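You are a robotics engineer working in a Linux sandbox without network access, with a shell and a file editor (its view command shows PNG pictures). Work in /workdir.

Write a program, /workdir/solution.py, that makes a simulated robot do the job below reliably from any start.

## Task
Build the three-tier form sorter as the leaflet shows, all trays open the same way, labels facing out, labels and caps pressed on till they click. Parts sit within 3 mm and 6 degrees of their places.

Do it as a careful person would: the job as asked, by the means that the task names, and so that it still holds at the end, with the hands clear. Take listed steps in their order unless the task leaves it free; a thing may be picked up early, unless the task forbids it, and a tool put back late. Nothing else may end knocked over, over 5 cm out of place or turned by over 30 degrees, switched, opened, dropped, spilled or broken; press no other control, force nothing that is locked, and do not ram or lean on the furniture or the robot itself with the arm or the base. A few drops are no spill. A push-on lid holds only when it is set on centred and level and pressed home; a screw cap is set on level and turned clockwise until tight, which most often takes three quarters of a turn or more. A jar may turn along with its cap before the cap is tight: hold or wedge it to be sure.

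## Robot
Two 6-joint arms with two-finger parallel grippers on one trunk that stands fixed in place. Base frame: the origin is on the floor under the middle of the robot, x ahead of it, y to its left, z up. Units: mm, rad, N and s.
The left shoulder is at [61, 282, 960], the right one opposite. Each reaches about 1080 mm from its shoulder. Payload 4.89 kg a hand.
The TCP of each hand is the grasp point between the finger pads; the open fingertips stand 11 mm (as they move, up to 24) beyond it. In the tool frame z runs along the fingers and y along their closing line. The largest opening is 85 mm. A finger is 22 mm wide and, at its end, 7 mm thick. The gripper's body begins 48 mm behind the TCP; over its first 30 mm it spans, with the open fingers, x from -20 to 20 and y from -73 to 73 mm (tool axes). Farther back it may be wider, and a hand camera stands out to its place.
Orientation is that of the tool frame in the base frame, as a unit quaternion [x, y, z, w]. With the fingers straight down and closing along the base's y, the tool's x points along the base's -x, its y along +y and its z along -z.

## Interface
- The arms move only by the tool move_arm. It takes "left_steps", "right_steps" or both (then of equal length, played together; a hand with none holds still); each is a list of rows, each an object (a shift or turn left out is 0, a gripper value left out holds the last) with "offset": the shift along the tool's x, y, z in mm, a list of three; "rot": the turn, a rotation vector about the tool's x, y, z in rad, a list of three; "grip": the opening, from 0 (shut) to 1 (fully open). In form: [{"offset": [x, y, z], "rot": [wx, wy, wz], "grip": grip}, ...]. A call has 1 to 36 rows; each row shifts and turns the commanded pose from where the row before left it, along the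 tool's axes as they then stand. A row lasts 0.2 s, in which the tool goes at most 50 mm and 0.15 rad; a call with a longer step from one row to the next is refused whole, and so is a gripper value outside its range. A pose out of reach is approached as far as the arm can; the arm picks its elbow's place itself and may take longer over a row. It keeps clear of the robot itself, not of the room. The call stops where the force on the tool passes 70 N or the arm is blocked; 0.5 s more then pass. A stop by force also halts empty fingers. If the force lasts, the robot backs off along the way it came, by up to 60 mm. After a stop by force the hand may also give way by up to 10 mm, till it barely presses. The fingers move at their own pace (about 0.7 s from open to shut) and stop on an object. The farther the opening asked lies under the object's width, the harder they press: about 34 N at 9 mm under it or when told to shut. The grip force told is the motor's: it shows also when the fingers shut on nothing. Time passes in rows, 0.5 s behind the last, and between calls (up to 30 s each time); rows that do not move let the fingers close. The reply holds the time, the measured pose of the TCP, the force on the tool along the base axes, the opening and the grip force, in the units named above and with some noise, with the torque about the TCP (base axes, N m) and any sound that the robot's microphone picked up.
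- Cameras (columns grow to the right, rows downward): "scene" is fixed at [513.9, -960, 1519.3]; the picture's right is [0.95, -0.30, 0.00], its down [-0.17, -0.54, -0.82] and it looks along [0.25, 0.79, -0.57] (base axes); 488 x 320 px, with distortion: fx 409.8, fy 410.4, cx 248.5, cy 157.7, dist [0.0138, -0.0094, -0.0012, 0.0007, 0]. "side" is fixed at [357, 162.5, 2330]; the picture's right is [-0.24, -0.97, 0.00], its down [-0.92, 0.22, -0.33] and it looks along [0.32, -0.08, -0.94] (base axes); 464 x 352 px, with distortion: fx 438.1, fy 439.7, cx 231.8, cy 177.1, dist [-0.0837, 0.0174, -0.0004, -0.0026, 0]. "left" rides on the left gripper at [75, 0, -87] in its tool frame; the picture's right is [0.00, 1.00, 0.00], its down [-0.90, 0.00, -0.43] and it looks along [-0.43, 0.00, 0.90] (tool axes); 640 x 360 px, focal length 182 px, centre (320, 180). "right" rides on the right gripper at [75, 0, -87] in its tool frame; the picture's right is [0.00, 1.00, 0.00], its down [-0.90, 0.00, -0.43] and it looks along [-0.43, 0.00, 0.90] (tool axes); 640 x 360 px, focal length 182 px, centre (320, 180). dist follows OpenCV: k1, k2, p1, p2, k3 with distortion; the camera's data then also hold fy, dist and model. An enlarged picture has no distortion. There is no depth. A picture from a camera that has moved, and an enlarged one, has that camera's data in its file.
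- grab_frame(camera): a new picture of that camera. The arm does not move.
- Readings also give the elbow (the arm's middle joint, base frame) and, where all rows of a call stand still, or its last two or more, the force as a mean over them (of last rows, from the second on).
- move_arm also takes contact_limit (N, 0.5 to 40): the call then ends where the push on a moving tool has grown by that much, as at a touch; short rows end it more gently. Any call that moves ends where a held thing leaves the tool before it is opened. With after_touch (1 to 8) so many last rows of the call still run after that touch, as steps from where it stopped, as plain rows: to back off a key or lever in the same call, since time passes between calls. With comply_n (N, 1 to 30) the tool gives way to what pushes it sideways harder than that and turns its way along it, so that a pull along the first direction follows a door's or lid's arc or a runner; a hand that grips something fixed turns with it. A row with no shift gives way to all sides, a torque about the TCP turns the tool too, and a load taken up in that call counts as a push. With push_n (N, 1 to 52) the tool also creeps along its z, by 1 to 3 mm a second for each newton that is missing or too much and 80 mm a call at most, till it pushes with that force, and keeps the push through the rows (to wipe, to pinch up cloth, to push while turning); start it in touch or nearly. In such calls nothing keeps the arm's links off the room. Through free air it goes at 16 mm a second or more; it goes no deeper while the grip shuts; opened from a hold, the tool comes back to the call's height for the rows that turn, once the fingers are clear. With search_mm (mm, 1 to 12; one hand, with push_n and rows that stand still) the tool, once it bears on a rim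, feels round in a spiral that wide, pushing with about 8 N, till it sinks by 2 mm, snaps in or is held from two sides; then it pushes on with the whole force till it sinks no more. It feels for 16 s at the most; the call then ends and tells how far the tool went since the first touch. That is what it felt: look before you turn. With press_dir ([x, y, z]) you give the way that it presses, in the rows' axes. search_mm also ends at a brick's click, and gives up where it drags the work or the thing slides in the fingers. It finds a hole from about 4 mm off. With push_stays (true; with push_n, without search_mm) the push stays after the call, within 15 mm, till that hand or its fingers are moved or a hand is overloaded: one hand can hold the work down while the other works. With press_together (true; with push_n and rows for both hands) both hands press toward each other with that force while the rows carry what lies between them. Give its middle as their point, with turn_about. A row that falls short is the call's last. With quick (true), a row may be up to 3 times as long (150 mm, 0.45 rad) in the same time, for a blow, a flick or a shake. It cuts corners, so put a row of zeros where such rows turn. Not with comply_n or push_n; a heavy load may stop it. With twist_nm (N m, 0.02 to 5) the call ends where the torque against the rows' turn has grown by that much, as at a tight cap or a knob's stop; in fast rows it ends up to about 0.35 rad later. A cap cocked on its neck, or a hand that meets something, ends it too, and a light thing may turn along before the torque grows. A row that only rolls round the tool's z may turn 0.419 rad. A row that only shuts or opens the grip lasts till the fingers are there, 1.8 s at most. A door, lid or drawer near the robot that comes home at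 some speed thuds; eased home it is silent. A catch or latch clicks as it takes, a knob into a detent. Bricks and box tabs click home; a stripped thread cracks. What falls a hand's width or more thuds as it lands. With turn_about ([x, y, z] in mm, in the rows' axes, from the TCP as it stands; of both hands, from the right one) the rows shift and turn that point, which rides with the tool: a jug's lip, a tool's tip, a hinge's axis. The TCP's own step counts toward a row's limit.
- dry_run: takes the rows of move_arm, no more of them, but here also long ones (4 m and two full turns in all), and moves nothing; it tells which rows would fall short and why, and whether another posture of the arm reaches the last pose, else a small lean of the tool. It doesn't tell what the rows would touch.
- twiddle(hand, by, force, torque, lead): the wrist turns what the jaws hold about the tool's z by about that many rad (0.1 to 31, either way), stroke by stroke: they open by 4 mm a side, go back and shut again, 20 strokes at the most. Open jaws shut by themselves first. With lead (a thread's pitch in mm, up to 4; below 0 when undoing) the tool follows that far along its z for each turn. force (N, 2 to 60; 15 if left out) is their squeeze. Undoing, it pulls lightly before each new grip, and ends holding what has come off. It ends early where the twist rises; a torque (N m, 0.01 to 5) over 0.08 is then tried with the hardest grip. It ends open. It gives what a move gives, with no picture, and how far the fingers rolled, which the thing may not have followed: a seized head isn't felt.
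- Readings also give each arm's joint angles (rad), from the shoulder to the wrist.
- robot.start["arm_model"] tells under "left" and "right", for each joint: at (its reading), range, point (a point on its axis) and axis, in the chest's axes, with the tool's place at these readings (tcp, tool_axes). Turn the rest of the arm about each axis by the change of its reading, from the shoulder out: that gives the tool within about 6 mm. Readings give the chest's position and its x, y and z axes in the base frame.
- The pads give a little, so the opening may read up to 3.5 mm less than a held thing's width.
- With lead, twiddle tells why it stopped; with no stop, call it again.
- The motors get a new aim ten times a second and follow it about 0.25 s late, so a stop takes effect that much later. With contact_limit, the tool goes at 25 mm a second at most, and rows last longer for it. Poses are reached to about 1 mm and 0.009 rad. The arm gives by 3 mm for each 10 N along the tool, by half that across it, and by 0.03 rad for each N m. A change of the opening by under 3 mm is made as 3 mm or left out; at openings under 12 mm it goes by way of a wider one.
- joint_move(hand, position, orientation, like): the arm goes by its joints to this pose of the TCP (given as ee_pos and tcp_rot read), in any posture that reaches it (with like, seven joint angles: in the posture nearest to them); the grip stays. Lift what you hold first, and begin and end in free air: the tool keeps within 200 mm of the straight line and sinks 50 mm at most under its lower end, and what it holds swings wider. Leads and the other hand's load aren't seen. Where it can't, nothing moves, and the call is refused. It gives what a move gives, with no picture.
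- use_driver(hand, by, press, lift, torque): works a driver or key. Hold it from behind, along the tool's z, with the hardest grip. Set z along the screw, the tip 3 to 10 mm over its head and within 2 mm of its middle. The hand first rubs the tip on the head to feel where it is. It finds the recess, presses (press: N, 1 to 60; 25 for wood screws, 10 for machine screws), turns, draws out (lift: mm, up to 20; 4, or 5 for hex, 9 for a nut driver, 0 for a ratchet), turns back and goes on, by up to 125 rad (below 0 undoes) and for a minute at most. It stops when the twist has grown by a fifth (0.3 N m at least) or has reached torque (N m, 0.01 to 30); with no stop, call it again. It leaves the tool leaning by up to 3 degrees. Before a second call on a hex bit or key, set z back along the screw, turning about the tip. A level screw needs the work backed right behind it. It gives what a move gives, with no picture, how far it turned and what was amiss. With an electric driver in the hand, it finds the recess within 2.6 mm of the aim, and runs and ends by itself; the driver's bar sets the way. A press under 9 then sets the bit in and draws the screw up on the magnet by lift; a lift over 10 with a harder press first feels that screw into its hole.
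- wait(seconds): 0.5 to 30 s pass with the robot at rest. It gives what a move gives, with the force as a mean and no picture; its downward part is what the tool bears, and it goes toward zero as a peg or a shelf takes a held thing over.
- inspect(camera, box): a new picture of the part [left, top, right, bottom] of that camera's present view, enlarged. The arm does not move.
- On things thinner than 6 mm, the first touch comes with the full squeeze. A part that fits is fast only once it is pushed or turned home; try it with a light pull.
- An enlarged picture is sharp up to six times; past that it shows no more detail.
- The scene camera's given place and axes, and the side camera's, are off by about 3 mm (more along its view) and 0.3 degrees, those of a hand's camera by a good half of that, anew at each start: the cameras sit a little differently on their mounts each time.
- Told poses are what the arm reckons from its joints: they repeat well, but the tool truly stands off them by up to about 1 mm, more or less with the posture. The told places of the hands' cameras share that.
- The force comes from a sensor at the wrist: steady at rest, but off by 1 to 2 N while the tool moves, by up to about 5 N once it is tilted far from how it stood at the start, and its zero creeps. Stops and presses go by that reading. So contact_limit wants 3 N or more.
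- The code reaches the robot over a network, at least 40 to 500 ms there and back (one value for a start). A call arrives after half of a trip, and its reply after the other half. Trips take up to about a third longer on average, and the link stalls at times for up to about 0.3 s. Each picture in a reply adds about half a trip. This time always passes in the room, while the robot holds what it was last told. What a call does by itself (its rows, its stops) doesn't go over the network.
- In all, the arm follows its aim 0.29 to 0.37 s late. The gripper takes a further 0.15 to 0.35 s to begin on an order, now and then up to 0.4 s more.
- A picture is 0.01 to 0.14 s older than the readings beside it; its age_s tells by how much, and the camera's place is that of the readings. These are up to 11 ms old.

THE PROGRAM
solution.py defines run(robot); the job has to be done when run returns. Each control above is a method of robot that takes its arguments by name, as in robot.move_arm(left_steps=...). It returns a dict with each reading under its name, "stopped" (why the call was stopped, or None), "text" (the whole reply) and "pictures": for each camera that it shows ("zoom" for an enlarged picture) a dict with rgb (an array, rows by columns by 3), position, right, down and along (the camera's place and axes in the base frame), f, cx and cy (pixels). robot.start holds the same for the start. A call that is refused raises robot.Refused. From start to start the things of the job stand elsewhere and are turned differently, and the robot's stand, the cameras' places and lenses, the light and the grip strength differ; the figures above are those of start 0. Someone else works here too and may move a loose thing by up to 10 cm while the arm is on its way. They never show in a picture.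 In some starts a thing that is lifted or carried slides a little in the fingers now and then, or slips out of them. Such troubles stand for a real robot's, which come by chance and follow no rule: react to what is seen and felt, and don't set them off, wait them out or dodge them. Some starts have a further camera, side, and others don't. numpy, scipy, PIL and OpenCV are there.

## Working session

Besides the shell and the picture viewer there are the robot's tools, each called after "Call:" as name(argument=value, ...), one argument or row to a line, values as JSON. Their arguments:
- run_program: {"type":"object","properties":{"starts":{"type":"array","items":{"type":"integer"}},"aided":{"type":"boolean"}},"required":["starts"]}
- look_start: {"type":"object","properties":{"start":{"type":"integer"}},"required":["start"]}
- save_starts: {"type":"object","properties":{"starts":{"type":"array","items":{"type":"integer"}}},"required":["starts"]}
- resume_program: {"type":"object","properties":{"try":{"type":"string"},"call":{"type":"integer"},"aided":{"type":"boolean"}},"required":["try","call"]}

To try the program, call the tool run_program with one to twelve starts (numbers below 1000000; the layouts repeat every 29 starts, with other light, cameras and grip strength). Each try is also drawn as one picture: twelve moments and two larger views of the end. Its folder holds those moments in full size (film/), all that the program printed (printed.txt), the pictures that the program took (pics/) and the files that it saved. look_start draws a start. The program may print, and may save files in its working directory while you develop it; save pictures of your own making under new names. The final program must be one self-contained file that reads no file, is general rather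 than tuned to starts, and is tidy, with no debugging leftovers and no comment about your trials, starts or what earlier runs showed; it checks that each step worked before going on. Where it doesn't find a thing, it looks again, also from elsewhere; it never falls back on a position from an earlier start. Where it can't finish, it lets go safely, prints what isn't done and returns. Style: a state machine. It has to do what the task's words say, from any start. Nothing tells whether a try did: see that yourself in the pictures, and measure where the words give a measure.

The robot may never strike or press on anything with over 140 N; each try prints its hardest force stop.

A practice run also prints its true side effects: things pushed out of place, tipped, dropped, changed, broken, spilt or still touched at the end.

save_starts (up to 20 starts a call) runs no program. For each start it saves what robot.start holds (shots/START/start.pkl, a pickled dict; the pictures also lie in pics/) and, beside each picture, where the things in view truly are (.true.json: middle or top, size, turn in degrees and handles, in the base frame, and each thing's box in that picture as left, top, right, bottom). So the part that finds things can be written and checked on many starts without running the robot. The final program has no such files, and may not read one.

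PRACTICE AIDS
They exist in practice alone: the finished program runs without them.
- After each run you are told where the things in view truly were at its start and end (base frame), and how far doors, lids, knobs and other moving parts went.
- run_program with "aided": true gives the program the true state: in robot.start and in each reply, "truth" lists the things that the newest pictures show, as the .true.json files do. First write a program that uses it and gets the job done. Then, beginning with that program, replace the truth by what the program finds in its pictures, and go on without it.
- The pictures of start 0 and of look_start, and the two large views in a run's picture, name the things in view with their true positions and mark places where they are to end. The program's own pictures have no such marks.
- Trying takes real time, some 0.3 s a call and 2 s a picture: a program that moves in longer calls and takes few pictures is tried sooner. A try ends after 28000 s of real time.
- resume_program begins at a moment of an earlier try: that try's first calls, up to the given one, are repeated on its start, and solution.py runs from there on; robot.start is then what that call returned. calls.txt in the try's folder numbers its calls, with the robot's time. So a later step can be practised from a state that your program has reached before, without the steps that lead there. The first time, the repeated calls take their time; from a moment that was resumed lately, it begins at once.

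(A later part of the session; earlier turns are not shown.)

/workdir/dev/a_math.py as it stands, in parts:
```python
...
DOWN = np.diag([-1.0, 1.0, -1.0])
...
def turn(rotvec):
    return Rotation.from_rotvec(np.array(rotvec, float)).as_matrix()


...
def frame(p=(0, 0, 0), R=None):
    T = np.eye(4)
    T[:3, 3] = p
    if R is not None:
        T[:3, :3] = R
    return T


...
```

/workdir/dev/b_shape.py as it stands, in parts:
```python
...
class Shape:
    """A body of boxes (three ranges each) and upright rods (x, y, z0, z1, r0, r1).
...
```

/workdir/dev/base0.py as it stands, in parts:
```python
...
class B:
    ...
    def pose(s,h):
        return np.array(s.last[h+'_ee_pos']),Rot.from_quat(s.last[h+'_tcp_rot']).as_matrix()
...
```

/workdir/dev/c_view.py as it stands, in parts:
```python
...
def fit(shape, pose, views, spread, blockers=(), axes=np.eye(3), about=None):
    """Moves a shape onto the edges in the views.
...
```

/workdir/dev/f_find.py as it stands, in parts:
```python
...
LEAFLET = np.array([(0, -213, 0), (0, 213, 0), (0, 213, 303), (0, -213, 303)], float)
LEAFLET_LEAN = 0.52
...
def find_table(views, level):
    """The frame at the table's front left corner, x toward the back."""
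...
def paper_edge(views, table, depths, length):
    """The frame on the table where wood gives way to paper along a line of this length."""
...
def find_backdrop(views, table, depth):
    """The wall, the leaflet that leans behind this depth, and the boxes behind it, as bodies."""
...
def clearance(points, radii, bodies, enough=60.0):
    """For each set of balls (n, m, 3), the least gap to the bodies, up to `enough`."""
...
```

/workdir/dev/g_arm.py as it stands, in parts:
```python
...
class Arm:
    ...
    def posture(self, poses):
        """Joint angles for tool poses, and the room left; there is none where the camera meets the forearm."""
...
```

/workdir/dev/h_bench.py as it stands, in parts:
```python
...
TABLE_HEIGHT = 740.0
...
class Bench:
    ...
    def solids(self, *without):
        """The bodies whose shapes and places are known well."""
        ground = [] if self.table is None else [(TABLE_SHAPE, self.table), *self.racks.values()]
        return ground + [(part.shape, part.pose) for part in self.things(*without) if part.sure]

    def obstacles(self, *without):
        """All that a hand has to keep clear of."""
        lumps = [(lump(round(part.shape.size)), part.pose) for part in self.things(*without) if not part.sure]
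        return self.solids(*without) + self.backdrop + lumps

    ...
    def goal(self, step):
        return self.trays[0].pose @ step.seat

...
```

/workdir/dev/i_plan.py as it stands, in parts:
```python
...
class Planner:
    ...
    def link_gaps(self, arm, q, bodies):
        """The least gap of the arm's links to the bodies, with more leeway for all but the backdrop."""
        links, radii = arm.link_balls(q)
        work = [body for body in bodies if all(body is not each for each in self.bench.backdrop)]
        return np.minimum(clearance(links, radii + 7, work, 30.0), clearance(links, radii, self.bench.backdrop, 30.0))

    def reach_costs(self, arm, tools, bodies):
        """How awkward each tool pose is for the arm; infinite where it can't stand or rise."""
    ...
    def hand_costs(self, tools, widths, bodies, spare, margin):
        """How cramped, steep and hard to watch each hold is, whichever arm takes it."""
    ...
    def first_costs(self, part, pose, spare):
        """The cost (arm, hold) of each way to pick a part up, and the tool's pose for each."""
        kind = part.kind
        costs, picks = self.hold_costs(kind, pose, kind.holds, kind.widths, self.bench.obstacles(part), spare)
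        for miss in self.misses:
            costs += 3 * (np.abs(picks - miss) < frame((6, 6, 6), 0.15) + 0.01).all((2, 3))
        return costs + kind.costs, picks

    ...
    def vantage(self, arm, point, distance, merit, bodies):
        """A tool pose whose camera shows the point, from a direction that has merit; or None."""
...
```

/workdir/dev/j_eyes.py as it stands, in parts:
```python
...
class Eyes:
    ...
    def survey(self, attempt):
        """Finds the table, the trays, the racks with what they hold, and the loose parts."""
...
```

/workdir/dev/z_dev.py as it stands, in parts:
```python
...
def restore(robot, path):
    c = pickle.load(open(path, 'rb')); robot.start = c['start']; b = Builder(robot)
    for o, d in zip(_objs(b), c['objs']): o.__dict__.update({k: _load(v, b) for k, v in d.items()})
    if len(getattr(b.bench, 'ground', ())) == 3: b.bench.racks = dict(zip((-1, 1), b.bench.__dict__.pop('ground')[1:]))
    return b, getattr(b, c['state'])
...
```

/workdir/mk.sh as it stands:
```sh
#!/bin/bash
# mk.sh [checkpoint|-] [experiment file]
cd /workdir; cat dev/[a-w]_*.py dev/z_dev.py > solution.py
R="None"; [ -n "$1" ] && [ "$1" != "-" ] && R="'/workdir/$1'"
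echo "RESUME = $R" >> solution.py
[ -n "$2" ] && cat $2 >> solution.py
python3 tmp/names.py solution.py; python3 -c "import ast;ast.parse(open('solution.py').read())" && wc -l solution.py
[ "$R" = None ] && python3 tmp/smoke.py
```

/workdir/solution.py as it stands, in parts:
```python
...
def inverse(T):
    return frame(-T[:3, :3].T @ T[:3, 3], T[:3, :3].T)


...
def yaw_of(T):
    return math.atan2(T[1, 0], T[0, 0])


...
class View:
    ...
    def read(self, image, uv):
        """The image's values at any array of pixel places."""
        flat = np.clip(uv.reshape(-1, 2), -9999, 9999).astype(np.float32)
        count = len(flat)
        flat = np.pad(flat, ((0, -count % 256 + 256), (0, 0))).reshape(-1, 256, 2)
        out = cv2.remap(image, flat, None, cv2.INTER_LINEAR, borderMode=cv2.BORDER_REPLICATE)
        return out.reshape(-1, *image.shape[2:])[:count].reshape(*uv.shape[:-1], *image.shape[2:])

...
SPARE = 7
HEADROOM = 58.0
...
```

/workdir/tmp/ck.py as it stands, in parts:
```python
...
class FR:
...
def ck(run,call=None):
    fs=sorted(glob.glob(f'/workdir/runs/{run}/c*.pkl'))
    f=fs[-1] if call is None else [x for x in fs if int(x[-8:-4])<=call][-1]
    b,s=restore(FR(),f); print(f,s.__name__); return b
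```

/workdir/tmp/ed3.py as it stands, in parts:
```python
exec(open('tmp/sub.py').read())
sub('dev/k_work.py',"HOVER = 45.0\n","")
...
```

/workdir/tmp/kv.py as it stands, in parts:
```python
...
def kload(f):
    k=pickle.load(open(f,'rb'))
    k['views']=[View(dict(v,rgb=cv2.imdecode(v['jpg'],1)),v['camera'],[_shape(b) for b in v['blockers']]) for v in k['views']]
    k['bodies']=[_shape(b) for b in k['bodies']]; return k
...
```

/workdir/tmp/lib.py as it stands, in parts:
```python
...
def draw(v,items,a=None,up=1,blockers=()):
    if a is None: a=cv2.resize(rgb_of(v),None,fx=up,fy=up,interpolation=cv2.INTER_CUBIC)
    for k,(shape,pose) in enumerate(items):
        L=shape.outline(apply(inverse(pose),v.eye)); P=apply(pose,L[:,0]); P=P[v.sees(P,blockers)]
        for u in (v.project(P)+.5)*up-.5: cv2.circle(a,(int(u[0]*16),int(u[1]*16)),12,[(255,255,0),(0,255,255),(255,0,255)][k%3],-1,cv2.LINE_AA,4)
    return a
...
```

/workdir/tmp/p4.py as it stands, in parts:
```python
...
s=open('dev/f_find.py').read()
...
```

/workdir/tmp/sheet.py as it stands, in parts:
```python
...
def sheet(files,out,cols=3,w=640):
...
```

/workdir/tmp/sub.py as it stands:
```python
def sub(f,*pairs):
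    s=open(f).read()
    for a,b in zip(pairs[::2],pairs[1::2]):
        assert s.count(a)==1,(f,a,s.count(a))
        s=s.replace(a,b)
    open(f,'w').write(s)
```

```bash
cd /workdir && ls runs/038_start112/pics | head -40; cat tmp/ck.py; cat tmp/kv.py; grep -n "def find_backdrop" -B45 -A50 dev/f_find.py
```

```text
000_left.json
000_left.png
000_right.json
000_right.png
000_scene.json
000_scene.png
000_side.json
000_side.png
003_zoom.json
003_zoom.png
005_zoom.json
005_zoom.png
006_zoom.json
006_zoom.png
007_zoom.json
007_zoom.png
008_left.json
008_left.png
009_right.json
009_right.png
010_zoom.json
010_zoom.png
011_zoom.json
011_zoom.png
012_zoom.json
012_zoom.png
014_zoom.json
014_zoom.png
015_zoom.json
015_zoom.png
016_zoom.json
016_zoom.png
020_zoom.json
020_zoom.png
021_zoom.json
021_zoom.png
024_zoom.json
024_zoom.png
025_zoom.json
025_zoom.png
exec(open('/workdir/tmp/kv.py').read().split("if __name__")[0])
_z=open('/workdir/dev/z_dev.py').read()
exec(_z[_z.index('def _fmt'):_z.index('def note')]); exec(_z[_z.index('def _dump'):_z.index('def checkpoint')]); exec(_z[_z.index('def restore'):_z.index('def inject')])
def note(*a): print('   #',*map(_fmt,a))
class FR:
    Refused=KeyError
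def ck(run,call=None):
    fs=sorted(glob.glob(f'/workdir/runs/{run}/c*.pkl'))
    f=fs[-1] if call is None else [x for x in fs if int(x[-8:-4])<=call][-1]
    b,s=restore(FR(),f); print(f,s.__name__); return b
exec(open('/workdir/tmp/fake.py').read())
def note(*a): pass
def keep(*a,**k): pass
def _shape(b):
    s=Shape.__new__(Shape); s.__dict__.update(b[0]); return (s,b[1])
def kload(f):
    k=pickle.load(open(f,'rb'))
    k['views']=[View(dict(v,rgb=cv2.imdecode(v['jpg'],1)),v['camera'],[_shape(b) for b in v['blockers']]) for v in k['views']]
    k['bodies']=[_shape(b) for b in k['bodies']]; return k
def shape_of(name):
    return {'label':LABEL_SHAPE,'cap':CAP_SHAPE,'riser':RISER_SHAPE,'divider':DIVIDER_SHAPE,'tray':TOP_TRAY if 'red' in name else PLAIN_TRAY}[name.split()[-1]]
def kims(f,crop=False):
    k=kload(f); out=[]
    for v in k['views']:
        a=draw(v,[(shape_of(k['part']),k['pose'])] if k['pose'] is not None else [],blockers=k['bodies'])
        cv2.putText(a,f.split('/')[-2][4:]+' '+os.path.basename(f)[:-4],(135 if crop else 3,14),0,.5,(255,255,255),1)
        out.append(a[:,130:510] if crop else a)
    return out
if __name__=='__main__':
    a=sys.argv[1:]; crop=a[0]=='-c'; a=a[crop:]
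    sheet([i for f in a for i in kims(f,crop)],'tmp/a.png',5 if crop else 3,320 if crop else 533)
10-    x, y = np.meshgrid(xs, ys, indexing="ij")
11-    return apply(origin, np.stack([x, y, np.full(x.shape, float(z))], -1))
12-
13-
14-def find_table(views, level):
15-    """The frame at the table's front left corner, x toward the back."""
16-    grid = level_grid(np.eye(4), np.arange(300, 1300, 4), np.arange(-1000, 1100, 4), level)
17-    wood = sum(view.shows("wood", grid) for view in views) > 0
18-    labels, _ = ndimage.label(ndimage.binary_opening(wood, iterations=2))
19-    top = labels == np.bincount(labels[labels > 0], minlength=1).argmax()
20-    if not 20000 < top.sum() < 90000:
21-        raise Setback("the table's top is not seen")
22-    rim = grid[top & ~ndimage.binary_erosion(top)]
23-
24-    def straightest(direction, sign):
25-        along = sign * rim @ direction
26-        counts, bins = np.histogram(along, np.arange(along.max() - 150, along.max() + 4, 2))
27-        counts = np.convolve(counts, np.ones(3), "same")
28-        return counts.max(), sign * (bins[counts.argmax()] + 1)
29-
30-    yaw = max(np.arange(-0.35, 0.35, 0.003), key=lambda a: straightest(turn(Z * a)[:, 0], -1)[0])
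31-    R = turn(Z * yaw)
32-    return frame(R @ (straightest(R[:, 0], -1)[1], straightest(R[:, 1], 1)[1], level), R)
33-
34-
35-def paper_edge(views, table, depths, length):
36-    """The frame on the table where wood gives way to paper along a line of this length."""
37-    xs, ys = np.arange(depths[0] - 90, depths[1] + 90, 3.0), np.arange(-1190, -10, 3.0)
38-    grid = level_grid(table, xs, ys, 0)
39-    paper = np.ones(grid.shape[:2], np.float32)
40-    for view in views:
41-        tone = view.read(view.tone, view.project(grid))
42-        pale = np.clip(1 - (tone[..., 0] - tone[..., 2]) / view.warmth, 0, 0.7)
43-        paper = np.where(view.sees(grid.reshape(-1, 3)).reshape(paper.shape), np.minimum(paper, pale), paper)
44-    rise = np.maximum(np.roll(paper, -3, 0) - np.roll(paper, 3, 0), 0) * (np.roll(paper, -3, 0) < 1)
45-    best = (0.0,)
46-    for yaw in np.arange(-0.3, 0.3, 0.015):
47-        along = np.arange(-length / 2, length / 2, 9.0)
48-        line = np.rint(np.outer(along, (-math.sin(yaw), math.cos(yaw))) / 3).astype(int)
49-        worth = sum(np.roll(rise, -step, (0, 1)) for step in line)[30:-30]
50-        i, j = np.unravel_index(worth.argmax(), worth.shape)
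51-        best = max(best, (worth[i, j], xs[i + 30], ys[j], yaw))
52-    return table @ flat_frame(best[1], best[2], 0, best[3])
53-
54-
55:def find_backdrop(views, table, depth):
56-    """The wall, the leaflet that leans behind this depth, and the boxes behind it, as bodies."""
57-    foot = paper_edge(views, table, (depth, depth + 150), np.ptp(LEAFLET[:, 1]))
58-    leaflet = fit(Shape(paths=[LEAFLET], pitch=8), foot @ frame(R=turn(Y * LEAFLET_LEAN)), views,
59-                  (5, 22, 0, 0, 0, 0.02), axes=foot[:3, :3]).pose
60-    behind = (inverse(table) @ foot)[0, 3] + 60
61-    boxes = (inverse(table) @ paper_edge(views, table, (behind, behind + 160), 300))[0, 3]
62-    return [(Shape([[(-900, 900), (0, 100), (-700, 1500)]], pitch=5000), table),
63-            (Shape([np.column_stack([LEAFLET[0] - 4, LEAFLET[2] + (150, 4, 8)])], pitch=1000), leaflet),
64-            (Shape([[(boxes - 12, 800), (-1200, 0), (0, 260)]], pitch=5000), table)]
65-
66-
67-def back_wall_merit(pose, views, bodies):
68-    """How well the views show a tray's high wall at the back of this pose and its low lip in front."""
69-    def edged(view, x, z):
70-        rim = Shape(paths=[[(x, side * 20, z), (x, side * 66, z)] for side in (-1, 1)])
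71-        strength = edge_table(rim, pose, [view], bodies, pose[:3, 3], 3.0, 4)[1].max(1)
72-        return np.mean(strength ** 2 / (strength ** 2 + EDGE ** 2)) if len(strength) > 15 else np.nan
73-
74-    return np.nansum([sign * (edged(view, sign * 115.5, TRAY_HEIGHT) - edged(view, sign * 115.5, LIP_HEIGHT))
75-                      for view in views for sign in (-1, 1)])
76-
77-
78-def tray_facing(part, pose, views, bodies):
79-    """The tray's pose with the high wall at the back, or None if its ends aren't told apart."""
80-    best, facing = 0.3 * min(len(views), 2), None
81-    for guess in pose, pose @ flat_frame(0, 0, 0, np.pi):
82-        for spread in (16, 3, 0.3, 0, 0, 0.02), (2, 2, 0.3, 0, 0, 0.01):
83-            guess = fit(part.shape, guess, views, spread, bodies, pose[:3, :3]).pose
84-        merit = back_wall_merit(guess, views, bodies)
85-        note("facing", merit)
86-        if merit > best:
87-            best, facing = merit, guess
88-    return facing
89-
90-
91-def find_tray(part, views, level):
92-    """A level tray whose floor lies at this height, either way round."""
93-    grid = level_grid(np.eye(4), np.arange(400, 1300, 3), np.arange(-900, 900, 3), level + 22)
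94-    best = Fit(None, 0.0, 0)
95-    for view in views:
96-        labels, count = ndimage.label(ndimage.binary_opening(view.shows(part.colour, grid), iterations=3))
97-        for label in range(1, count + 1):
98-            cells = grid[labels == label][:, :2].astype(np.float32)
99-            if not 20000 < 9 * len(cells) < 75000:
100-                continue
101-            (x, y), (length, width), angle = cv2.minAreaRect(cells)
102-            guess = flat_frame(x, y, level, math.radians(angle + (90 if width > length else 0)))
103-            rough = fit(part.shape, guess, views, (14, 14, 1, 0, 0, 0.1))
104-            found = fit(part.shape, rough.pose, views, (3, 3, 0.3, 0, 0, 0.02))
105-            best = max(best, found, key=lambda each: each.share)
```

View /workdir/runs/038_start112/film.png

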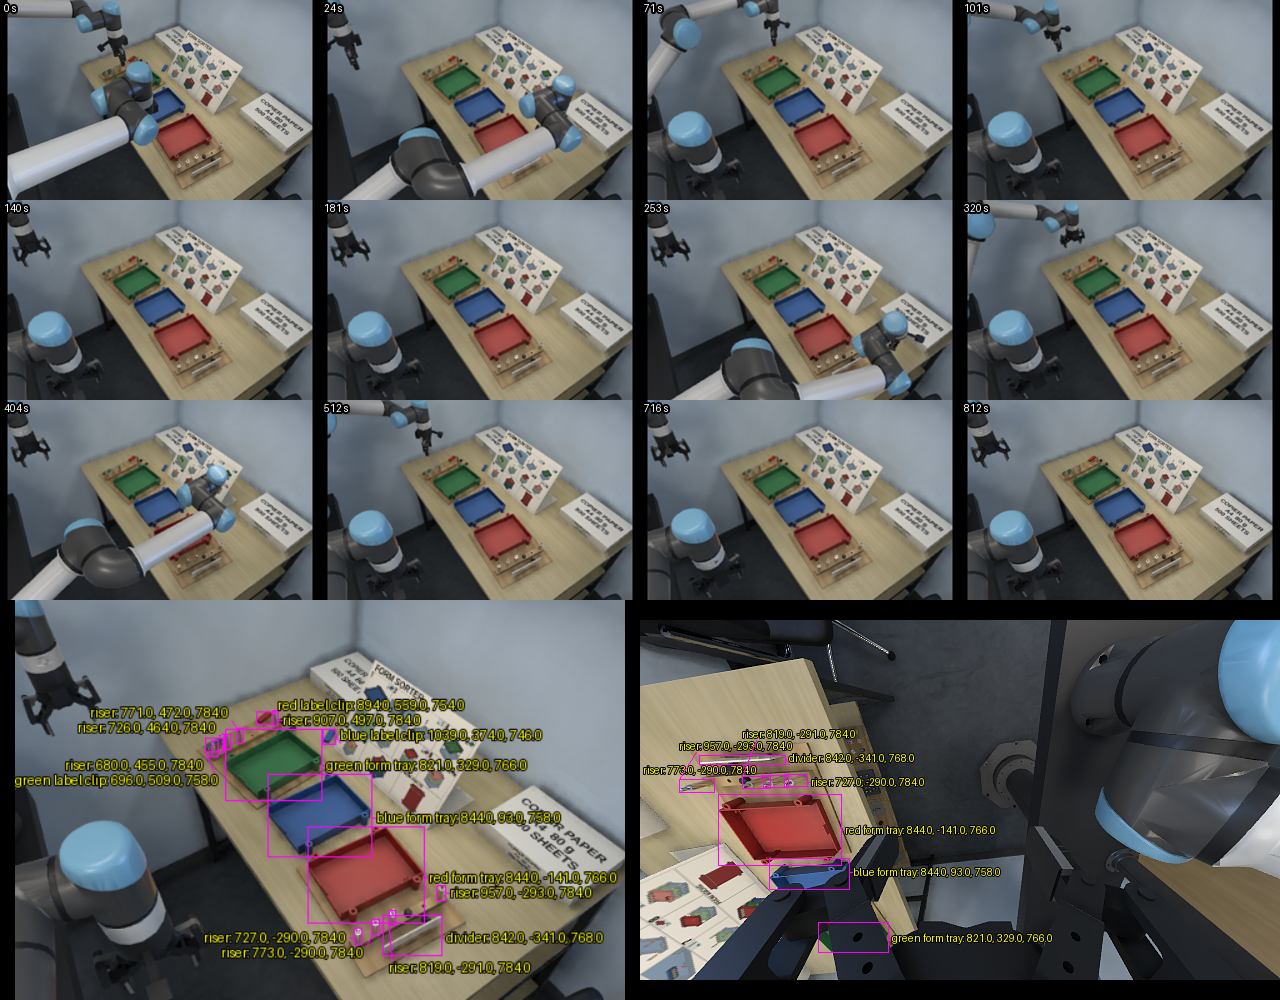

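```bash
cd /workdir && ./mk.sh >/dev/null; cp solution.py tmp/devsol.py; cp old/final_035.py solution.py; cat tmp/fake.py | head -30; sed -n 1,9p dev/f_find.py; cat > tmp/t57.py <<'E'
exec(open('tmp/ck.py').read())
rows=[]
for d in sorted(glob.glob('runs/02[5-9]_*')+glob.glob('runs/03[0-9]_*')):
    fs=sorted(glob.glob(d+'/c0*.pkl'))
    if len(fs)<2 or not fs[0].endswith('c0000.pkl'): continue
    try: b,s=restore(FR(),fs[1])
    except Exception as e: continue
    B=b.bench
    if not B.backdrop: continue
    L=inverse(B.table)@B.backdrop[1][1]; n=int(d.split('start')[1])
    rows.append((n%29,n,d[5:8],L[0,3],L[1,3],yaw_of(L),B.backdrop[2][0].middle[0]*2-B.backdrop[2][0].most[0]))
for r in sorted(rows): print('%2d %3d %s  x %.0f y %.0f yaw %.2f boxes %.0f'%r)
E
python3 tmp/t57.py
```

```text
exec(open('/workdir/tmp/lib.py').read())
class FakeRobot:
    def __init__(s,n): s.start=pickle.load(open(f'/workdir/shots/{n}/start.pkl','rb'))
def truth(n):
    T={}
    for f in glob.glob(f'/workdir/shots/{n}/pics/*.true.json'):
        for t in json.load(open(f))['things']: T[(t['name'],tuple(t['centre']))]=t
    return list(T.values())
def why(pl,p,pose=None):
    b=pl.bench; k=p.kind; B=b.obstacles(p); pose=p.pose if pose is None else pose
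    tools=((pose@k.turns)[:,None]@k.holds).reshape(-1,4,4); W=np.tile(np.rint(k.widths),len(k.turns))
    h=pl.hand_costs(tools,W,B,SPARE); h0=pl.hand_costs(tools,W,b.ground[:1],SPARE); print('   hand ok',np.isfinite(h).sum(),'table only',np.isfinite(h0).sum(),'in table frame',(inverse(b.table)@pose)[:3,3].round())
    for a in pl.arms:
        q,room=a.kinematics.solve(tools); ok=np.isfinite(h0)&(room>.04)
        print('   ',a.hand,'reach',ok.sum(),'and hand',(ok&np.isfinite(h)).sum())
        for j,(sh,P) in enumerate(B):
            if ok.any():
                n1=(clearance(*a.link_balls(q[ok]),[(sh,P)],30.)<=0).sum(); n2=(~np.isfinite(pl.hand_costs(tools[ok],W[ok],[(sh,P)],SPARE))).sum()
                if n1 or n2: print('      body',j,apply(P,sh.middle).round(),round(sh.size),'links',n1,'hand',n2)
def why2(pl,p,goal):
    b=pl.bench; k=p.kind; B=b.obstacles(p)
    c,t=pl.hold_costs(k,p.pose,k.holds,k.widths,B); ok=np.isfinite(c); print('   first',ok.sum(1))
    C=np.array([pl.hold_costs(k,s,k.holds,k.widths,B)[0] for s in pl.stages(p)]); L=pl.hold_costs(k,goal,k.holds,k.widths,B)[0]
    print('   last',np.isfinite(L).sum(1),'stage&first',np.isfinite(C+c).any((1,2)).reshape(3,-1,12).sum(2).tolist(),'stage&last',np.isfinite(C+L).any((1,2)).reshape(3,-1,12).sum(2).tolist())


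# ---------------------------------------------------- finding things in views

LEAFLET = np.array([(0, -213, 0), (0, 213, 0), (0, 213, 303), (0, -213, 303)], float)
LEAFLET_LEAN = 0.52


def level_grid(origin, xs, ys, z):
 0  58 025  x 453 y -593 yaw 0.08 boxes 562
 0 116 038  x 454 y -590 yaw 0.08 boxes 562
 1  30 025  x 419 y -579 yaw -0.08 boxes 562
 1  59 029  x 422 y -580 yaw -0.08 boxes 571
 1  88 036  x 421 y -586 yaw -0.08 boxes 565
 1 117 038  x 416 y -583 yaw -0.09 boxes 562
 2  60 025  x 466 y -610 yaw -0.17 boxes 562
 2 118 038  x 467 y -611 yaw -0.17 boxes 565
 3  32 025  x 407 y -607 yaw 0.05 boxes 565
 3  61 030  x 406 y -609 yaw 0.05 boxes 565
 3  61 031  x 408 y -609 yaw 0.05 boxes 571
 3  90 036  x 404 y -606 yaw 0.05 boxes 562
 4  33 027  x 415 y -628 yaw 0.03 boxes 568
 4  62 030  x 418 y -627 yaw 0.02 boxes 544
 4  62 031  x 417 y -627 yaw 0.03 boxes 544
 5  63 030  x 422 y -640 yaw 0.06 boxes 562
 5  63 031  x 422 y -640 yaw 0.05 boxes 565
 6  35 025  x 462 y -592 yaw 0.08 boxes 562
 6  64 030  x 461 y -593 yaw 0.08 boxes 565
 6  64 031  x 461 y -592 yaw 0.08 boxes 565
 6  93 036  x 460 y -592 yaw 0.08 boxes 559
 7  36 027  x 456 y -640 yaw 0.10 boxes 568
 7  36 029  x 455 y -641 yaw 0.10 boxes 562
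 7  65 030  x 456 y -644 yaw 0.10 boxes 565
 7  65 031  x 456 y -644 yaw 0.10 boxes 562
 7  94 036  x 458 y -644 yaw 0.11 boxes 577
 8  37 027  x 456 y -614 yaw 0.08 boxes 562
 8  66 030  x 455 y -614 yaw 0.08 boxes 562
 8  66 031  x 455 y -614 yaw 0.08 boxes 562
 9  67 025  x 427 y -616 yaw -0.03 boxes 565
 9  67 027  x 426 y -615 yaw -0.02 boxes 565
10  39 027  x 446 y -590 yaw -0.08 boxes 562
10  68 030  x 447 y -591 yaw -0.09 boxes 568
10  68 031  x 447 y -590 yaw -0.08 boxes 568
11  69 030  x 432 y -623 yaw 0.12 boxes 559
11  69 031  x 432 y -623 yaw 0.12 boxes 559
12  41 027  x 416 y -613 yaw -0.18 boxes 562
12  70 030  x 416 y -608 yaw -0.19 boxes 559
12  70 031  x 416 y -610 yaw -0.18 boxes 556
12  99 036  x 418 y -612 yaw -0.18 boxes 559
13  42 027  x 464 y -646 yaw 0.23 boxes 559
13  71 030  x 465 y -647 yaw 0.23 boxes 562
13  71 031  x 465 y -647 yaw 0.23 boxes 562
13 100 036  x 468 y -649 yaw 0.23 boxes 565
14  43 027  x 440 y -611 yaw 0.06 boxes 559
14  43 029  x 440 y -611 yaw 0.06 boxes 559
14  72 030  x 443 y -612 yaw 0.06 boxes 565
14  72 031  x 443 y -612 yaw 0.06 boxes 565
14 101 036  x 440 y -608 yaw 0.06 boxes 559
15  73 025  x 450 y -600 yaw 0.09 boxes 562
15 102 036  x 448 y -600 yaw 0.09 boxes 559
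16  45 027  x 438 y -600 yaw -0.07 boxes 568
16  74 030  x 438 y -599 yaw -0.05 boxes 568
16  74 031  x 438 y -601 yaw -0.06 boxes 568
16 103 036  x 436 y -600 yaw -0.06 boxes 565
17  46 027  x 472 y -622 yaw 0.04 boxes 565
17  75 033  x 469 y -622 yaw 0.05 boxes 565
17 104 036  x 465 y -617 yaw 0.05 boxes 556
18  47 027  x 404 y -625 yaw 0.03 boxes 562
18  47 029  x 405 y -625 yaw 0.02 boxes 565
18  76 033  x 403 y -631 yaw 0.03 boxes 565
18 105 036  x 400 y -627 yaw 0.03 boxes 562
19  48 029  x 452 y -607 yaw 0.22 boxes 571
19  77 033  x 447 y -607 yaw 0.20 boxes 562
19 106 036  x 447 y -606 yaw 0.20 boxes 562
20  49 025  x 424 y -640 yaw -0.01 boxes 562
20  78 033  x 424 y -639 yaw -0.02 boxes 562
20 107 038  x 426 y -638 yaw -0.01 boxes 562
21  50 029  x 456 y -582 yaw -0.05 boxes 565
21  79 033  x 453 y -582 yaw -0.04 boxes 565
21 108 038  x 456 y -582 yaw -0.06 boxes 565
22  51 029  x 464 y -585 yaw -0.16 boxes 562
22  80 033  x 465 y -584 yaw -0.17 boxes 568
22 109 038  x 464 y -585 yaw -0.16 boxes 604
23  52 025  x 454 y -627 yaw -0.00 boxes 562
23  52 027  x 454 y -628 yaw 0.00 boxes 562
23  81 033  x 454 y -630 yaw 0.00 boxes 562
23 110 038  x 457 y -627 yaw -0.00 boxes 592
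24  53 029  x 462 y -630 yaw 0.11 boxes 562
24  82 033  x 461 y -630 yaw 0.11 boxes 562
24 111 038  x 460 y -629 yaw 0.10 boxes 559
25  25 025  x 452 y -590 yaw 0.05 boxes 559
25  54 029  x 453 y -590 yaw 0.05 boxes 601
25  83 033  x 450 y -590 yaw 0.05 boxes 559
25 112 038  x 449 y -542 yaw 0.06 boxes 565
26  55 029  x 443 y -608 yaw -0.17 boxes 565
26  84 033  x 440 y -607 yaw -0.16 boxes 559
26 113 038  x 443 y -607 yaw -0.17 boxes 568
27  56 029  x 449 y -639 yaw 0.26 boxes 562
27  85 033  x 450 y -639 yaw 0.26 boxes 562
27 114 038  x 453 y -638 yaw 0.26 boxes 565
28  28 025  x 436 y -647 yaw 0.16 boxes 571
28  57 029  x 438 y -652 yaw 0.16 boxes 571
28  86 033  x 438 y -646 yaw 0.17 boxes 565
28 115 038  x 435 y -649 yaw 0.16 boxes 562
```

```bash
cd /workdir && cat tmp/lib.py; cat > tmp/t58.py <<'E'
exec(open('tmp/ck.py').read())
out=[]
for run in ('038_start112','038_start109'):
    b=ck(run,30); k=kload(glob.glob(f'runs/{run}/k*survey.pkl')[0]); V=k['views'][:2]; T=b.bench.table
    foot=paper_edge(V,T,(385,535),426); print((inverse(T)@foot)[:3,3],yaw_of(inverse(T)@foot))
    for v in V: out.append(draw(v,[(Shape(paths=[LEAFLET],pitch=8),b.bench.backdrop[1][1])]))
    for dy in range(-80,81,20):
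        f=fit(Shape(paths=[LEAFLET], pitch=8), foot @ frame(Y*dy,turn(Y * LEAFLET_LEAN)), V,(5, 22, 0, 0, 0, 0.02), axes=foot[:3, :3])
        print(dy,(inverse(T)@f.pose)[:3,3].round(),round(f.share,3),f.count)
sheet(out,'tmp/a.png',2,800)
E
python3 tmp/t58.py; sed -n '/^def edge_table/,$p' dev/c_view.py
```

```text
import glob,sys,pickle,json,time,os
os.environ.setdefault('OPENBLAS_NUM_THREADS','1')
for _f in sorted(glob.glob('/workdir/dev/[a-w]_*.py')): exec(compile(open(_f).read(),_f,'exec'))
from PIL import Image
sys.path.insert(0,'/workdir/tmp'); from sh import sheet
np.set_printoptions(precision=2,suppress=True,linewidth=170)
def rgb_of(v,gamma=.8): return np.clip(((np.exp(v.tone)-14).clip(0)/255)**gamma*255,0,255).astype(np.uint8)
def draw(v,items,a=None,up=1,blockers=()):
    if a is None: a=cv2.resize(rgb_of(v),None,fx=up,fy=up,interpolation=cv2.INTER_CUBIC)
    for k,(shape,pose) in enumerate(items):
        L=shape.outline(apply(inverse(pose),v.eye)); P=apply(pose,L[:,0]); P=P[v.sees(P,blockers)]
        for u in (v.project(P)+.5)*up-.5: cv2.circle(a,(int(u[0]*16),int(u[1]*16)),12,[(255,255,0),(0,255,255),(255,0,255)][k%3],-1,cv2.LINE_AA,4)
    return a
def load_png(stem):
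    p=json.load(open(stem+'.json')); p['rgb']=np.array(Image.open(stem+'.png')); return p
def desc(T):
    return f"[{T[0,3]:.2f} {T[1,3]:.2f} {T[2,3]:.2f}] yaw {np.degrees(yaw_of(T)):.2f} tilt {np.degrees(angle_between(T[:3,2],Z)):.2f}"
/workdir/runs/038_start112/c0030.pkl examine
[ 448. -533.    0.] 0.06000000000000033
-80 [ 452. -592.   -0.] 0.931 143
-60 [ 452. -592.   -0.] 0.931 143
-40 [ 452. -592.   -0.] 0.925 143
-20 [ 450. -548.    0.] 0.622 148
0 [ 449. -542.   -0.] 0.623 151
20 [ 448. -527.   -0.] 0.663 154
40 [ 445. -475.    0.] 0.604 145
60 [ 445. -474.    0.] 0.618 145
80 [ 445. -474.    0.] 0.612 145
/workdir/runs/038_start109/c0000.pkl survey
def edge_table(shape, pose, views, blockers, about, reach, count):
    """For each line point that is seen: how a change of pose moves it, and the edges near it."""
    rates, strengths = [np.zeros((0, 6))], [np.zeros((0, 2 * count + 1))]
    for view in views:
        lines = shape.outline(apply(inverse(pose), view.eye))
        points, along = apply(pose, lines[:, 0]), lines[:, 1] @ pose[:3, :3].T
        seen = view.sees(points, blockers)
        seen &= np.linalg.norm(np.cross(along, unit(points - view.eye)), axis=1) > 0.2
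        if not seen.any():
            continue
        points, uv = points[seen], view.project(points[seen])
        normal = unit(view.project(points + 0.1 * along[seen]) - uv)[:, ::-1] * (1, -1)
        spacing = max(1.0, reach * view.scale(points.mean(0)) / count)
        rate = np.stack([((view.project(points + 0.1 * e) - uv) * normal).sum(1)
                         for e in (X, Y, Z)], 1) / (0.1 * spacing)
        rates.append(np.hstack([rate, np.cross(points - about, rate)]))
        strengths.append(view.steps(uv, normal, count, spacing))
    return np.concatenate(rates), np.concatenate(strengths)


def nearest_edges(strength):
    """Offset and clearness of the likeliest edge in each row of the table."""
    count = strength.shape[1] // 2 - 1
    mid = strength[:, 1:-1]
    peak = (mid >= strength[:, :-2]) & (mid > strength[:, 2:])
    clear = peak * mid ** 2 / (mid ** 2 + EDGE ** 2)
    offsets = np.arange(-count, count + 1)
    best = (clear * np.exp(-0.5 * (offsets / count) ** 2)).argmax(1)
    row = np.arange(len(best))
    a, b, c = (strength[row, best + k] for k in range(3))
    fine = np.clip(0.5 * (a - c) / np.minimum(a - 2 * b + c, -1e-9), -0.5, 0.5)
    return offsets[best] + fine, clear[row, best]


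def best_step(rate, strength, spread):
    """The change of pose within the spread that lays the most lines on edges."""
    count = strength.shape[1] // 2
    thin = slice(None, None, 1 + len(rate) // 500)
    clear = strength[thin] ** 2 / (strength[thin] ** 2 + 4 * EDGE ** 2)
    row, best = np.arange(len(clear)), np.zeros(6)
    for width in (1.0, 0.35, 0.12):
        steps = np.vstack([best, best + width * spread * CHANCE])
        column = np.clip(np.rint(steps @ rate[thin].T) + count, 0, 2 * count).astype(int)
        worth = clear[row, column].mean(1) - 0.004 * ((steps / spread) ** 2).sum(1)
        best = steps[worth.argmax()]
    return best


def fit(shape, pose, views, spread, blockers=(), axes=np.eye(3), about=None):
    """Moves a shape onto the edges in the views.

    The spread tells how far the pose may be off: three shifts and three turns in the given axes.
    The result tells which share of the visible line points, of how many, lies on an edge.
    """
    spread = np.maximum(np.array(spread, float), 1e-6)
    about = apply(pose, shape.middle) if about is None else about
    basis = np.kron(np.eye(2), axes)
    reach = spread[:3].max() + min(shape.size, 100) * spread[3:].max()
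    total = np.zeros(6)

    def table(reach, count):
        rate, strength = edge_table(shape, nudged(pose, total, axes, about), views, blockers,
                                    about + axes @ total[:3], reach, count)
        return rate @ basis, strength

    for share in (1.0, 0.3):
        rate, strength = table(1.3 * share * reach, 16)
        if len(rate) < 8:
            return Fit(pose, 0.0, 0)
        total += best_step(rate, strength, share * spread)
    for count in (5, 4, 3, 3):
        rate, strength = table(0.0, count)
        offset, clear = nearest_edges(strength)
        step = np.zeros(6)
        for _ in range(4):
            weight = clear / (1 + (offset - rate @ step) ** 2 / (0.25 * count) ** 2)
            weight /= 1 + len(rate) / 60
            step = np.linalg.solve((rate.T * weight) @ rate + np.diag(1 / spread ** 2),
                                   (rate.T * weight) @ offset - total / spread ** 2)
        total += step
    on_edge = clear * (np.abs(offset - rate @ step) < 1.2)
    return Fit(nudged(pose, total, axes, about), on_edge.sum() / max(len(rate), 1), len(rate))Traceback (most recent call last):
  File "/workdir/tmp/t58.py", line 5, in <module>
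    foot=paper_edge(V,T,(385,535),426); print((inverse(T)@foot)[:3,3],yaw_of(inverse(T)@foot))
  File "/workdir/dev/f_find.py", line 38, in paper_edge
    grid = level_grid(table, xs, ys, 0)
  File "/workdir/dev/f_find.py", line 11, in level_grid
    return apply(origin, np.stack([x, y, np.full(x.shape, float(z))], -1))
  File "/workdir/dev/a_math.py", line 63, in apply
    return np.asarray(points, float) @ T[:3, :3].T + T[:3, 3]
                                       ~^^^^^^^^
TypeError: 'NoneType' object is not subscriptable
```

View /workdir/tmp/a.png

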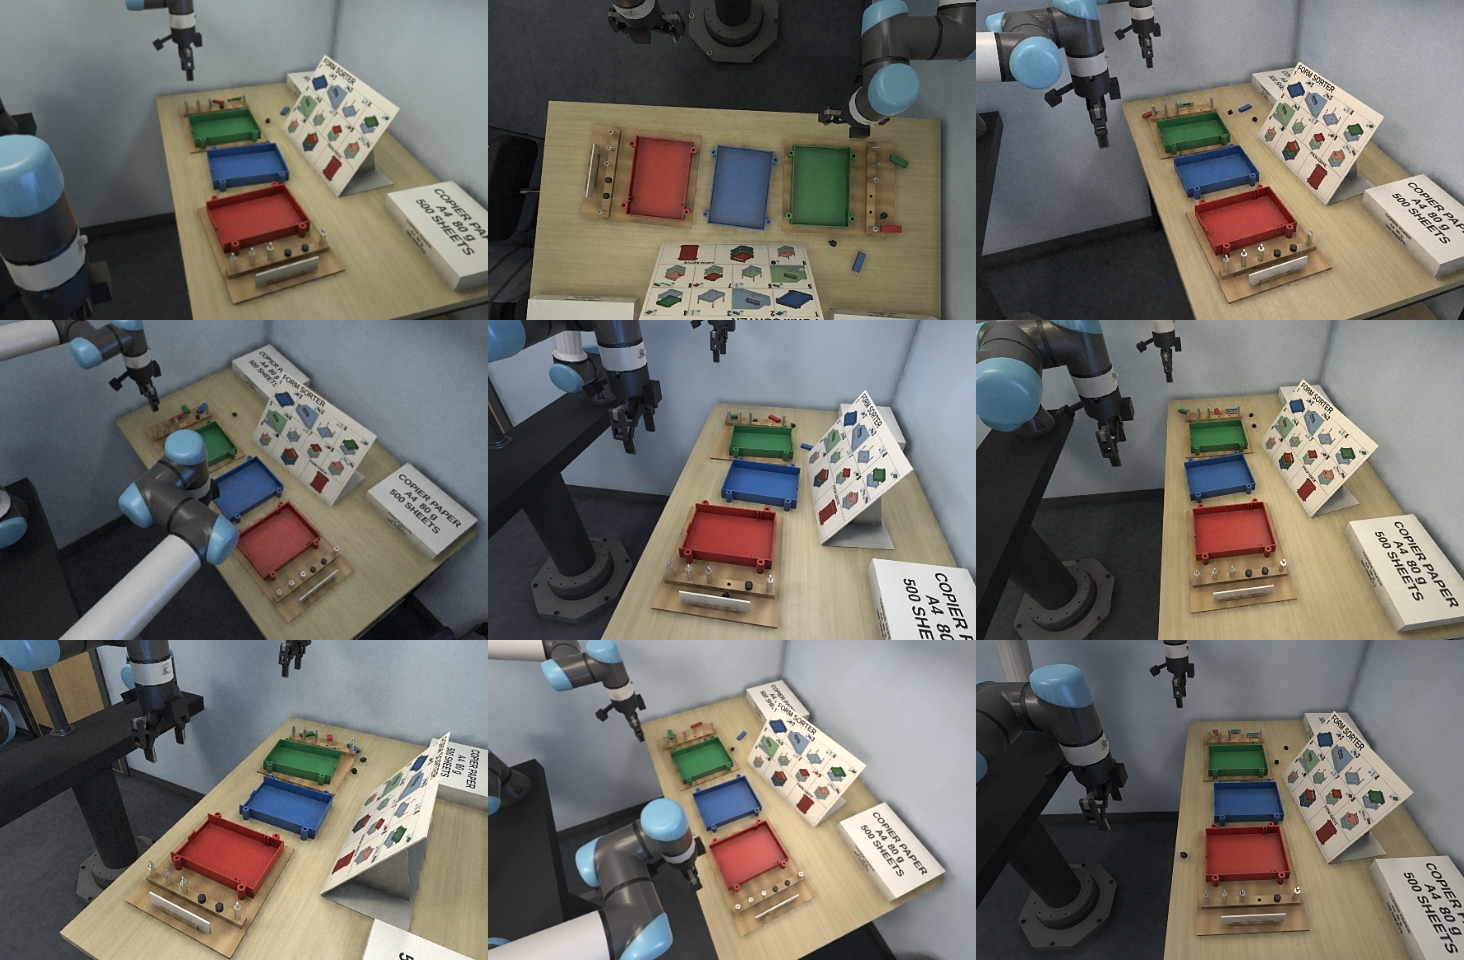

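```bash
cd /workdir && cat > tmp/ed4.py <<'E'
exec(open('tmp/sub.py').read())
sub('dev/f_find.py',
'''    leaflet = fit(Shape(paths=[LEAFLET], pitch=8), foot @ frame(R=turn(Y * LEAFLET_LEAN)), views,
                  (5, 22, 0, 0, 0, 0.02), axes=foot[:3, :3]).pose
''','''    rim = Shape(paths=[LEAFLET], pitch=8)
    leaflet, share, _ = max((fit(rim, foot @ frame(aside * Y, turn(Y * LEAFLET_LEAN)), views, (5, 16, 0, 0, 0, 0.02),
                                 axes=foot[:3, :3]) for aside in range(-120, 121, 24)), key=lambda each: each.share)
    note("leaflet", share)
''')
E
python3 tmp/ed4.py; cat > tmp/t58.py <<'E'
exec(open('tmp/ck.py').read())
from multiprocessing import Pool
def one(d):
    global note
    got=[]
    def note(*a): got.append(a)
    fs=sorted(glob.glob(d+'/k*survey.pkl'))
    if not fs: return None
    V=kload(fs[0])['views'][:2]; T=find_table(V,TABLE_HEIGHT); t=time.time(); B=find_backdrop(V,T,385); L=inverse(T)@B[1][1]; n=int(d.split('start')[1])
    foot=inverse(T)@paper_edge(V,T,(385,535),426)
    return (n%29,n,d[5:8],L[0,3],L[1,3],yaw_of(L),got[-1][1],foot[1,3]-L[1,3],B[2][0].middle[0]*2-B[2][0].most[0],time.time()-t)
R=[r for r in Pool(os.cpu_count()).map(one,sorted(glob.glob('runs/02[5-9]_*')+glob.glob('runs/03[0-9]_*'))) if r]
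import itertools as it
for k,g in it.groupby(sorted(R),lambda r:r[0]):
    g=np.array([r[3:] for r in g]); print(k,len(g),'ptp',np.ptp(g[:,:3],axis=0).round(2),'share',g[:,3].round(2),'foot off',g[:,4].round(),'boxes',g[:,5].round())
E
nproc; time python3 tmp/t58.py
```

```text
2
0 2 ptp [3.03 2.19 0.  ] share [0.93 0.91] foot off [2. 3.] boxes [562. 562.]
1 4 ptp [5.56 6.25 0.01] share [0.65 0.82 0.87 0.81] foot off [-5.  2.  1.  2.] boxes [562. 571. 568. 562.]
2 2 ptp [1.01 0.41 0.  ] share [0.93 0.77] foot off [ 2. -1.] boxes [562. 565.]
3 4 ptp [3.31 2.61 0.  ] share [0.8  0.74 0.72 0.83] foot off [9. 4. 4. 5.] boxes [565. 565. 571. 562.]
4 3 ptp [2.97 1.07 0.  ] share [0.88 0.82 0.83] foot off [8. 7. 7.] boxes [568. 544. 544.]
5 2 ptp [0.02 0.84 0.  ] share [0.77 0.76] foot off [2. 3.] boxes [562. 565.]
6 4 ptp [2.05 1.75 0.01] share [0.86 0.91 0.91 0.81] foot off [5. 6. 7. 5.] boxes [562. 565. 565. 559.]
7 5 ptp [0.87 3.06 0.  ] share [0.93 0.92 0.93 0.92 0.83] foot off [-2.  3. 12.  9.  0.] boxes [571. 562. 565. 562. 574.]
8 3 ptp [0.76 0.47 0.  ] share [0.94 0.95 0.94] foot off [-0.  2. -3.] boxes [562. 562. 562.]
9 2 ptp [2.84 2.07 0.  ] share [0.62 0.77] foot off [-5.  2.] boxes [565. 574.]
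10 3 ptp [1.26 0.83 0.01] share [0.83 0.87 0.72] foot off [  0.  -7. -10.] boxes [562. 568. 568.]
11 2 ptp [0.45 0.02 0.  ] share [0.94 0.94] foot off [ 6. -0.] boxes [559. 559.]
12 4 ptp [1.77 4.59 0.01] share [0.8  0.72 0.61 0.78] foot off [-1.  0.  4. -2.] boxes [562. 559. 559. 571.]
13 4 ptp [4.21 2.86 0.01] share [0.75 0.94 0.93 0.76] foot off [-4. -2. -3. 11.] boxes [559. 568. 562. 565.]
14 5 ptp [3.2  3.48 0.  ] share [0.94 0.93 0.87 0.87 0.88] foot off [ 3. -3.  7.  4. 10.] boxes [559. 562. 565. 574. 559.]
15 2 ptp [2.25 0.36 0.  ] share [0.72 0.9 ] foot off [-5.  2.] boxes [562. 559.]
16 5 ptp [2.34 3.01 0.01] share [0.7  0.73 0.73 0.75 0.79] foot off [11.  1. -0. -1. -2.] boxes [568. 571. 568. 568. 565.]
17 3 ptp [5.8  3.94 0.01] share [0.71 0.93 0.93] foot off [4. 2. 1.] boxes [565. 565. 559.]
18 4 ptp [4.83 6.23 0.01] share [0.8  0.81 0.9  0.74] foot off [ 9. -1.  2.  7.] boxes [562. 565. 565. 562.]
19 3 ptp [5.56 0.48 0.02] share [0.83 0.94 0.95] foot off [ 2.  8. 10.] boxes [571. 562. 562.]
20 3 ptp [2.35 1.85 0.01] share [0.95 0.93 0.95] foot off [-1.  1.  0.] boxes [562. 562. 562.]
21 3 ptp [3.06 0.27 0.01] share [0.93 0.91 0.91] foot off [-2. -2. -5.] boxes [565. 565. 565.]
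22 3 ptp [3.24 0.9  0.01] share [0.94 0.89 0.9 ] foot off [4. 1. 0.] boxes [562. 568. 604.]
23 4 ptp [3.42 2.   0.01] share [0.91 0.93 0.92 0.93] foot off [ 2.  3.  0. -4.] boxes [562. 562. 562. 592.]
24 3 ptp [1.8  0.68 0.  ] share [0.94 0.94 0.93] foot off [1. 7. 0.] boxes [562. 562. 559.]
25 4 ptp [2.53 1.82 0.01] share [0.91 0.87 0.76 0.92] foot off [ 6.  1.  1. 59.] boxes [559. 601. 559. 565.]
26 3 ptp [3.72 4.24 0.01] share [0.8  0.78 0.91] foot off [-5. -4. -0.] boxes [565. 559. 568.]
27 3 ptp [4.01 0.96 0.  ] share [0.95 0.94 0.89] foot off [-6.  1.  3.] boxes [562. 562. 565.]
28 4 ptp [2.93 5.74 0.01] share [0.87 0.88 0.84 0.81] foot off [12.  2.  2.  5.] boxes [571. 571. 565. 565.]
real	0m36.836s
user	1m3.297s
sys	0m2.673s
```

```bash
cd /workdir && grep -h "plan divider" runs/0[23]*_start{28,57,86}/log.txt | head; echo; for f in runs/02[5-9]*/log.txt runs/03*/log.txt; do grep -m1 "plan divider" $f | awk -v f=$f '$6>2.6{print f,$0}'; done; cat > tmp/t59.py <<'E'
exec(open('tmp/ck.py').read())
b=ck('038_start112',30); B=b.bench; p=b.part; pl=b.planner; a=b.arms[0]
b.arms[1].pose=frame((350,-330,1100),DOWN)
bodies=B.solids(p)+B.backdrop; pt=p.pose[:3,3]
print(clearance(pt[None,None],0.,B.backdrop,50.))
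for d in (186,240,300,360): print(d,pl.vantage(a,pt,d,lambda w:0,bodies) is not None)
b=ck('038_start115',306); B=b.bench; p=B.divider; pl=b.planner; goal=B.goal([s for s in B.steps if s.name=='divider'][0]); k=p.kind; bodies=B.obstacles(p)
tools=((goal@k.turns)[:,None]@k.holds).reshape(-1,4,4); W=np.tile(np.rint(k.widths),len(k.turns))
h=pl.hand_costs(tools,W,bodies,SPARE,1.2); ok=np.isfinite(h); print(ok.sum())
first,_=pl.first_costs(p,p.pose,SPARE); F=np.tile(first[1],len(k.turns)); a=b.arms[1]
for i in np.flatnonzero(ok&np.isfinite(F)):
    t=tools[i:i+1]; q,room=a.posture(t); up=a.posture(frame(Z*HEADROOM)@t)[1]
    if room[0]>-0.02: print(t[0,:3,3].round(),t[0,:3,2].round(2),t[0,:3,0].round(1),'room',room.round(2),up.round(2),'links',pl.link_gaps(a,q,bodies).round(),pl.reach_costs(a,t,bodies))
E
python3 tmp/t59.py
```

```text
 282 plan divider 0.86 5.89 inf 0.79
 294 plan divider 1.49 1.21 2.70 0.70
 293 plan divider 0.86 5.96 inf 0.79
 310 plan divider inf 2.22 inf 0.70
 310 plan divider inf 2.22 inf 0.70
 329 plan divider inf 2.13 inf 0.70
 329 plan divider inf 2.13 inf 0.70
 291 plan divider 0.86 7.19 inf 0.79
 309 plan divider inf 2.61 inf 0.70
 309 plan divider inf 2.61 inf 0.70

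runs/025_start25/log.txt  321 plan divider 0.86 4.43 inf 0.79
runs/025_start28/log.txt  293 plan divider 0.86 5.96 inf 0.79
runs/025_start30/log.txt  334 plan divider 0.86 4.52 inf 0.79
runs/025_start32/log.txt  325 plan divider 2.02 2.14 4.16 0.73
runs/027_start33/log.txt  296 plan divider 2.89 2.07 4.95 0.70
runs/027_start36/log.txt  320 plan divider 1.98 1.31 3.29 0.73
runs/027_start41/log.txt  294 plan divider 2.10 1.34 3.45 0.73
runs/027_start46/log.txt  267 plan divider 0.86 3.96 inf 0.79
runs/027_start47/log.txt  294 plan divider 1.47 1.26 2.73 0.74
runs/027_start52/log.txt  307 plan divider 3.04 2.58 5.62 0.70
runs/029_start36/log.txt  321 plan divider 2.11 1.21 3.32 0.73
runs/029_start47/log.txt  298 plan divider 1.46 1.28 2.75 0.74
runs/029_start50/log.txt  297 plan divider 1.47 1.36 2.83 0.74
runs/029_start51/log.txt  307 plan divider 0.86 6.10 inf 0.79
runs/029_start54/log.txt  279 plan divider 0.86 5.16 inf 0.79
runs/029_start55/log.txt  281 plan divider 1.47 1.40 2.87 0.74
runs/029_start57/log.txt  291 plan divider 0.86 7.19 inf 0.79
runs/029_start59/log.txt  306 plan divider 0.85 5.52 inf 0.79
runs/031_start65/log.txt  395 plan divider 1.96 1.45 3.41 0.73
runs/031_start69/log.txt  379 plan divider 2.02 2.90 4.91 0.73
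runs/032_start69/log.txt  509 plan divider inf 2.19 inf 0.70
runs/033_start75/log.txt  348 plan divider 0.86 4.89 inf 0.79
runs/033_start76/log.txt  336 plan divider 1.48 1.31 2.79 0.74
runs/033_start79/log.txt  322 plan divider 1.47 1.35 2.82 0.74
runs/033_start80/log.txt  347 plan divider 0.86 6.06 inf 0.79
runs/033_start82/log.txt  318 plan divider 2.03 1.67 3.70 0.73
runs/033_start83/log.txt  311 plan divider 0.86 5.43 inf 0.79
runs/033_start84/log.txt  303 plan divider 1.47 1.32 2.79 0.74
runs/033_start86/log.txt  317 plan divider 0.85 7.11 inf 0.79
runs/036_start104/log.txt  290 plan divider 0.85 4.96 inf 0.79
runs/036_start105/log.txt  349 plan divider 1.47 1.34 2.81 0.74
runs/036_start88/log.txt  357 plan divider 0.86 5.46 inf 0.79
runs/036_start90/log.txt  345 plan divider 2.01 2.11 4.12 0.73
runs/036_start94/log.txt  340 plan divider 1.96 1.30 3.26 0.73
runs/036_start99/log.txt  316 plan divider 2.01 1.59 3.59 0.73
runs/038_start108/log.txt  306 plan divider 1.46 1.43 2.89 0.74
runs/038_start109/log.txt  400 plan divider 0.86 6.05 inf 0.79
runs/038_start110/log.txt  338 plan divider 0.86 4.91 inf 0.79
runs/038_start111/log.txt  307 plan divider 2.02 1.63 3.66 0.73
runs/038_start113/log.txt  297 plan divider 1.47 1.28 2.75 0.74
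runs/038_start115/log.txt  306 plan divider 0.86 7.07 inf 0.79
runs/038_start117/log.txt  349 plan divider 0.86 5.55 inf 0.79
/workdir/runs/038_start112/c0030.pkl examine
[-1.73]
186 False
240 False
300 False
360 False
/workdir/runs/038_start115/c0306.pkl fetch
238
```

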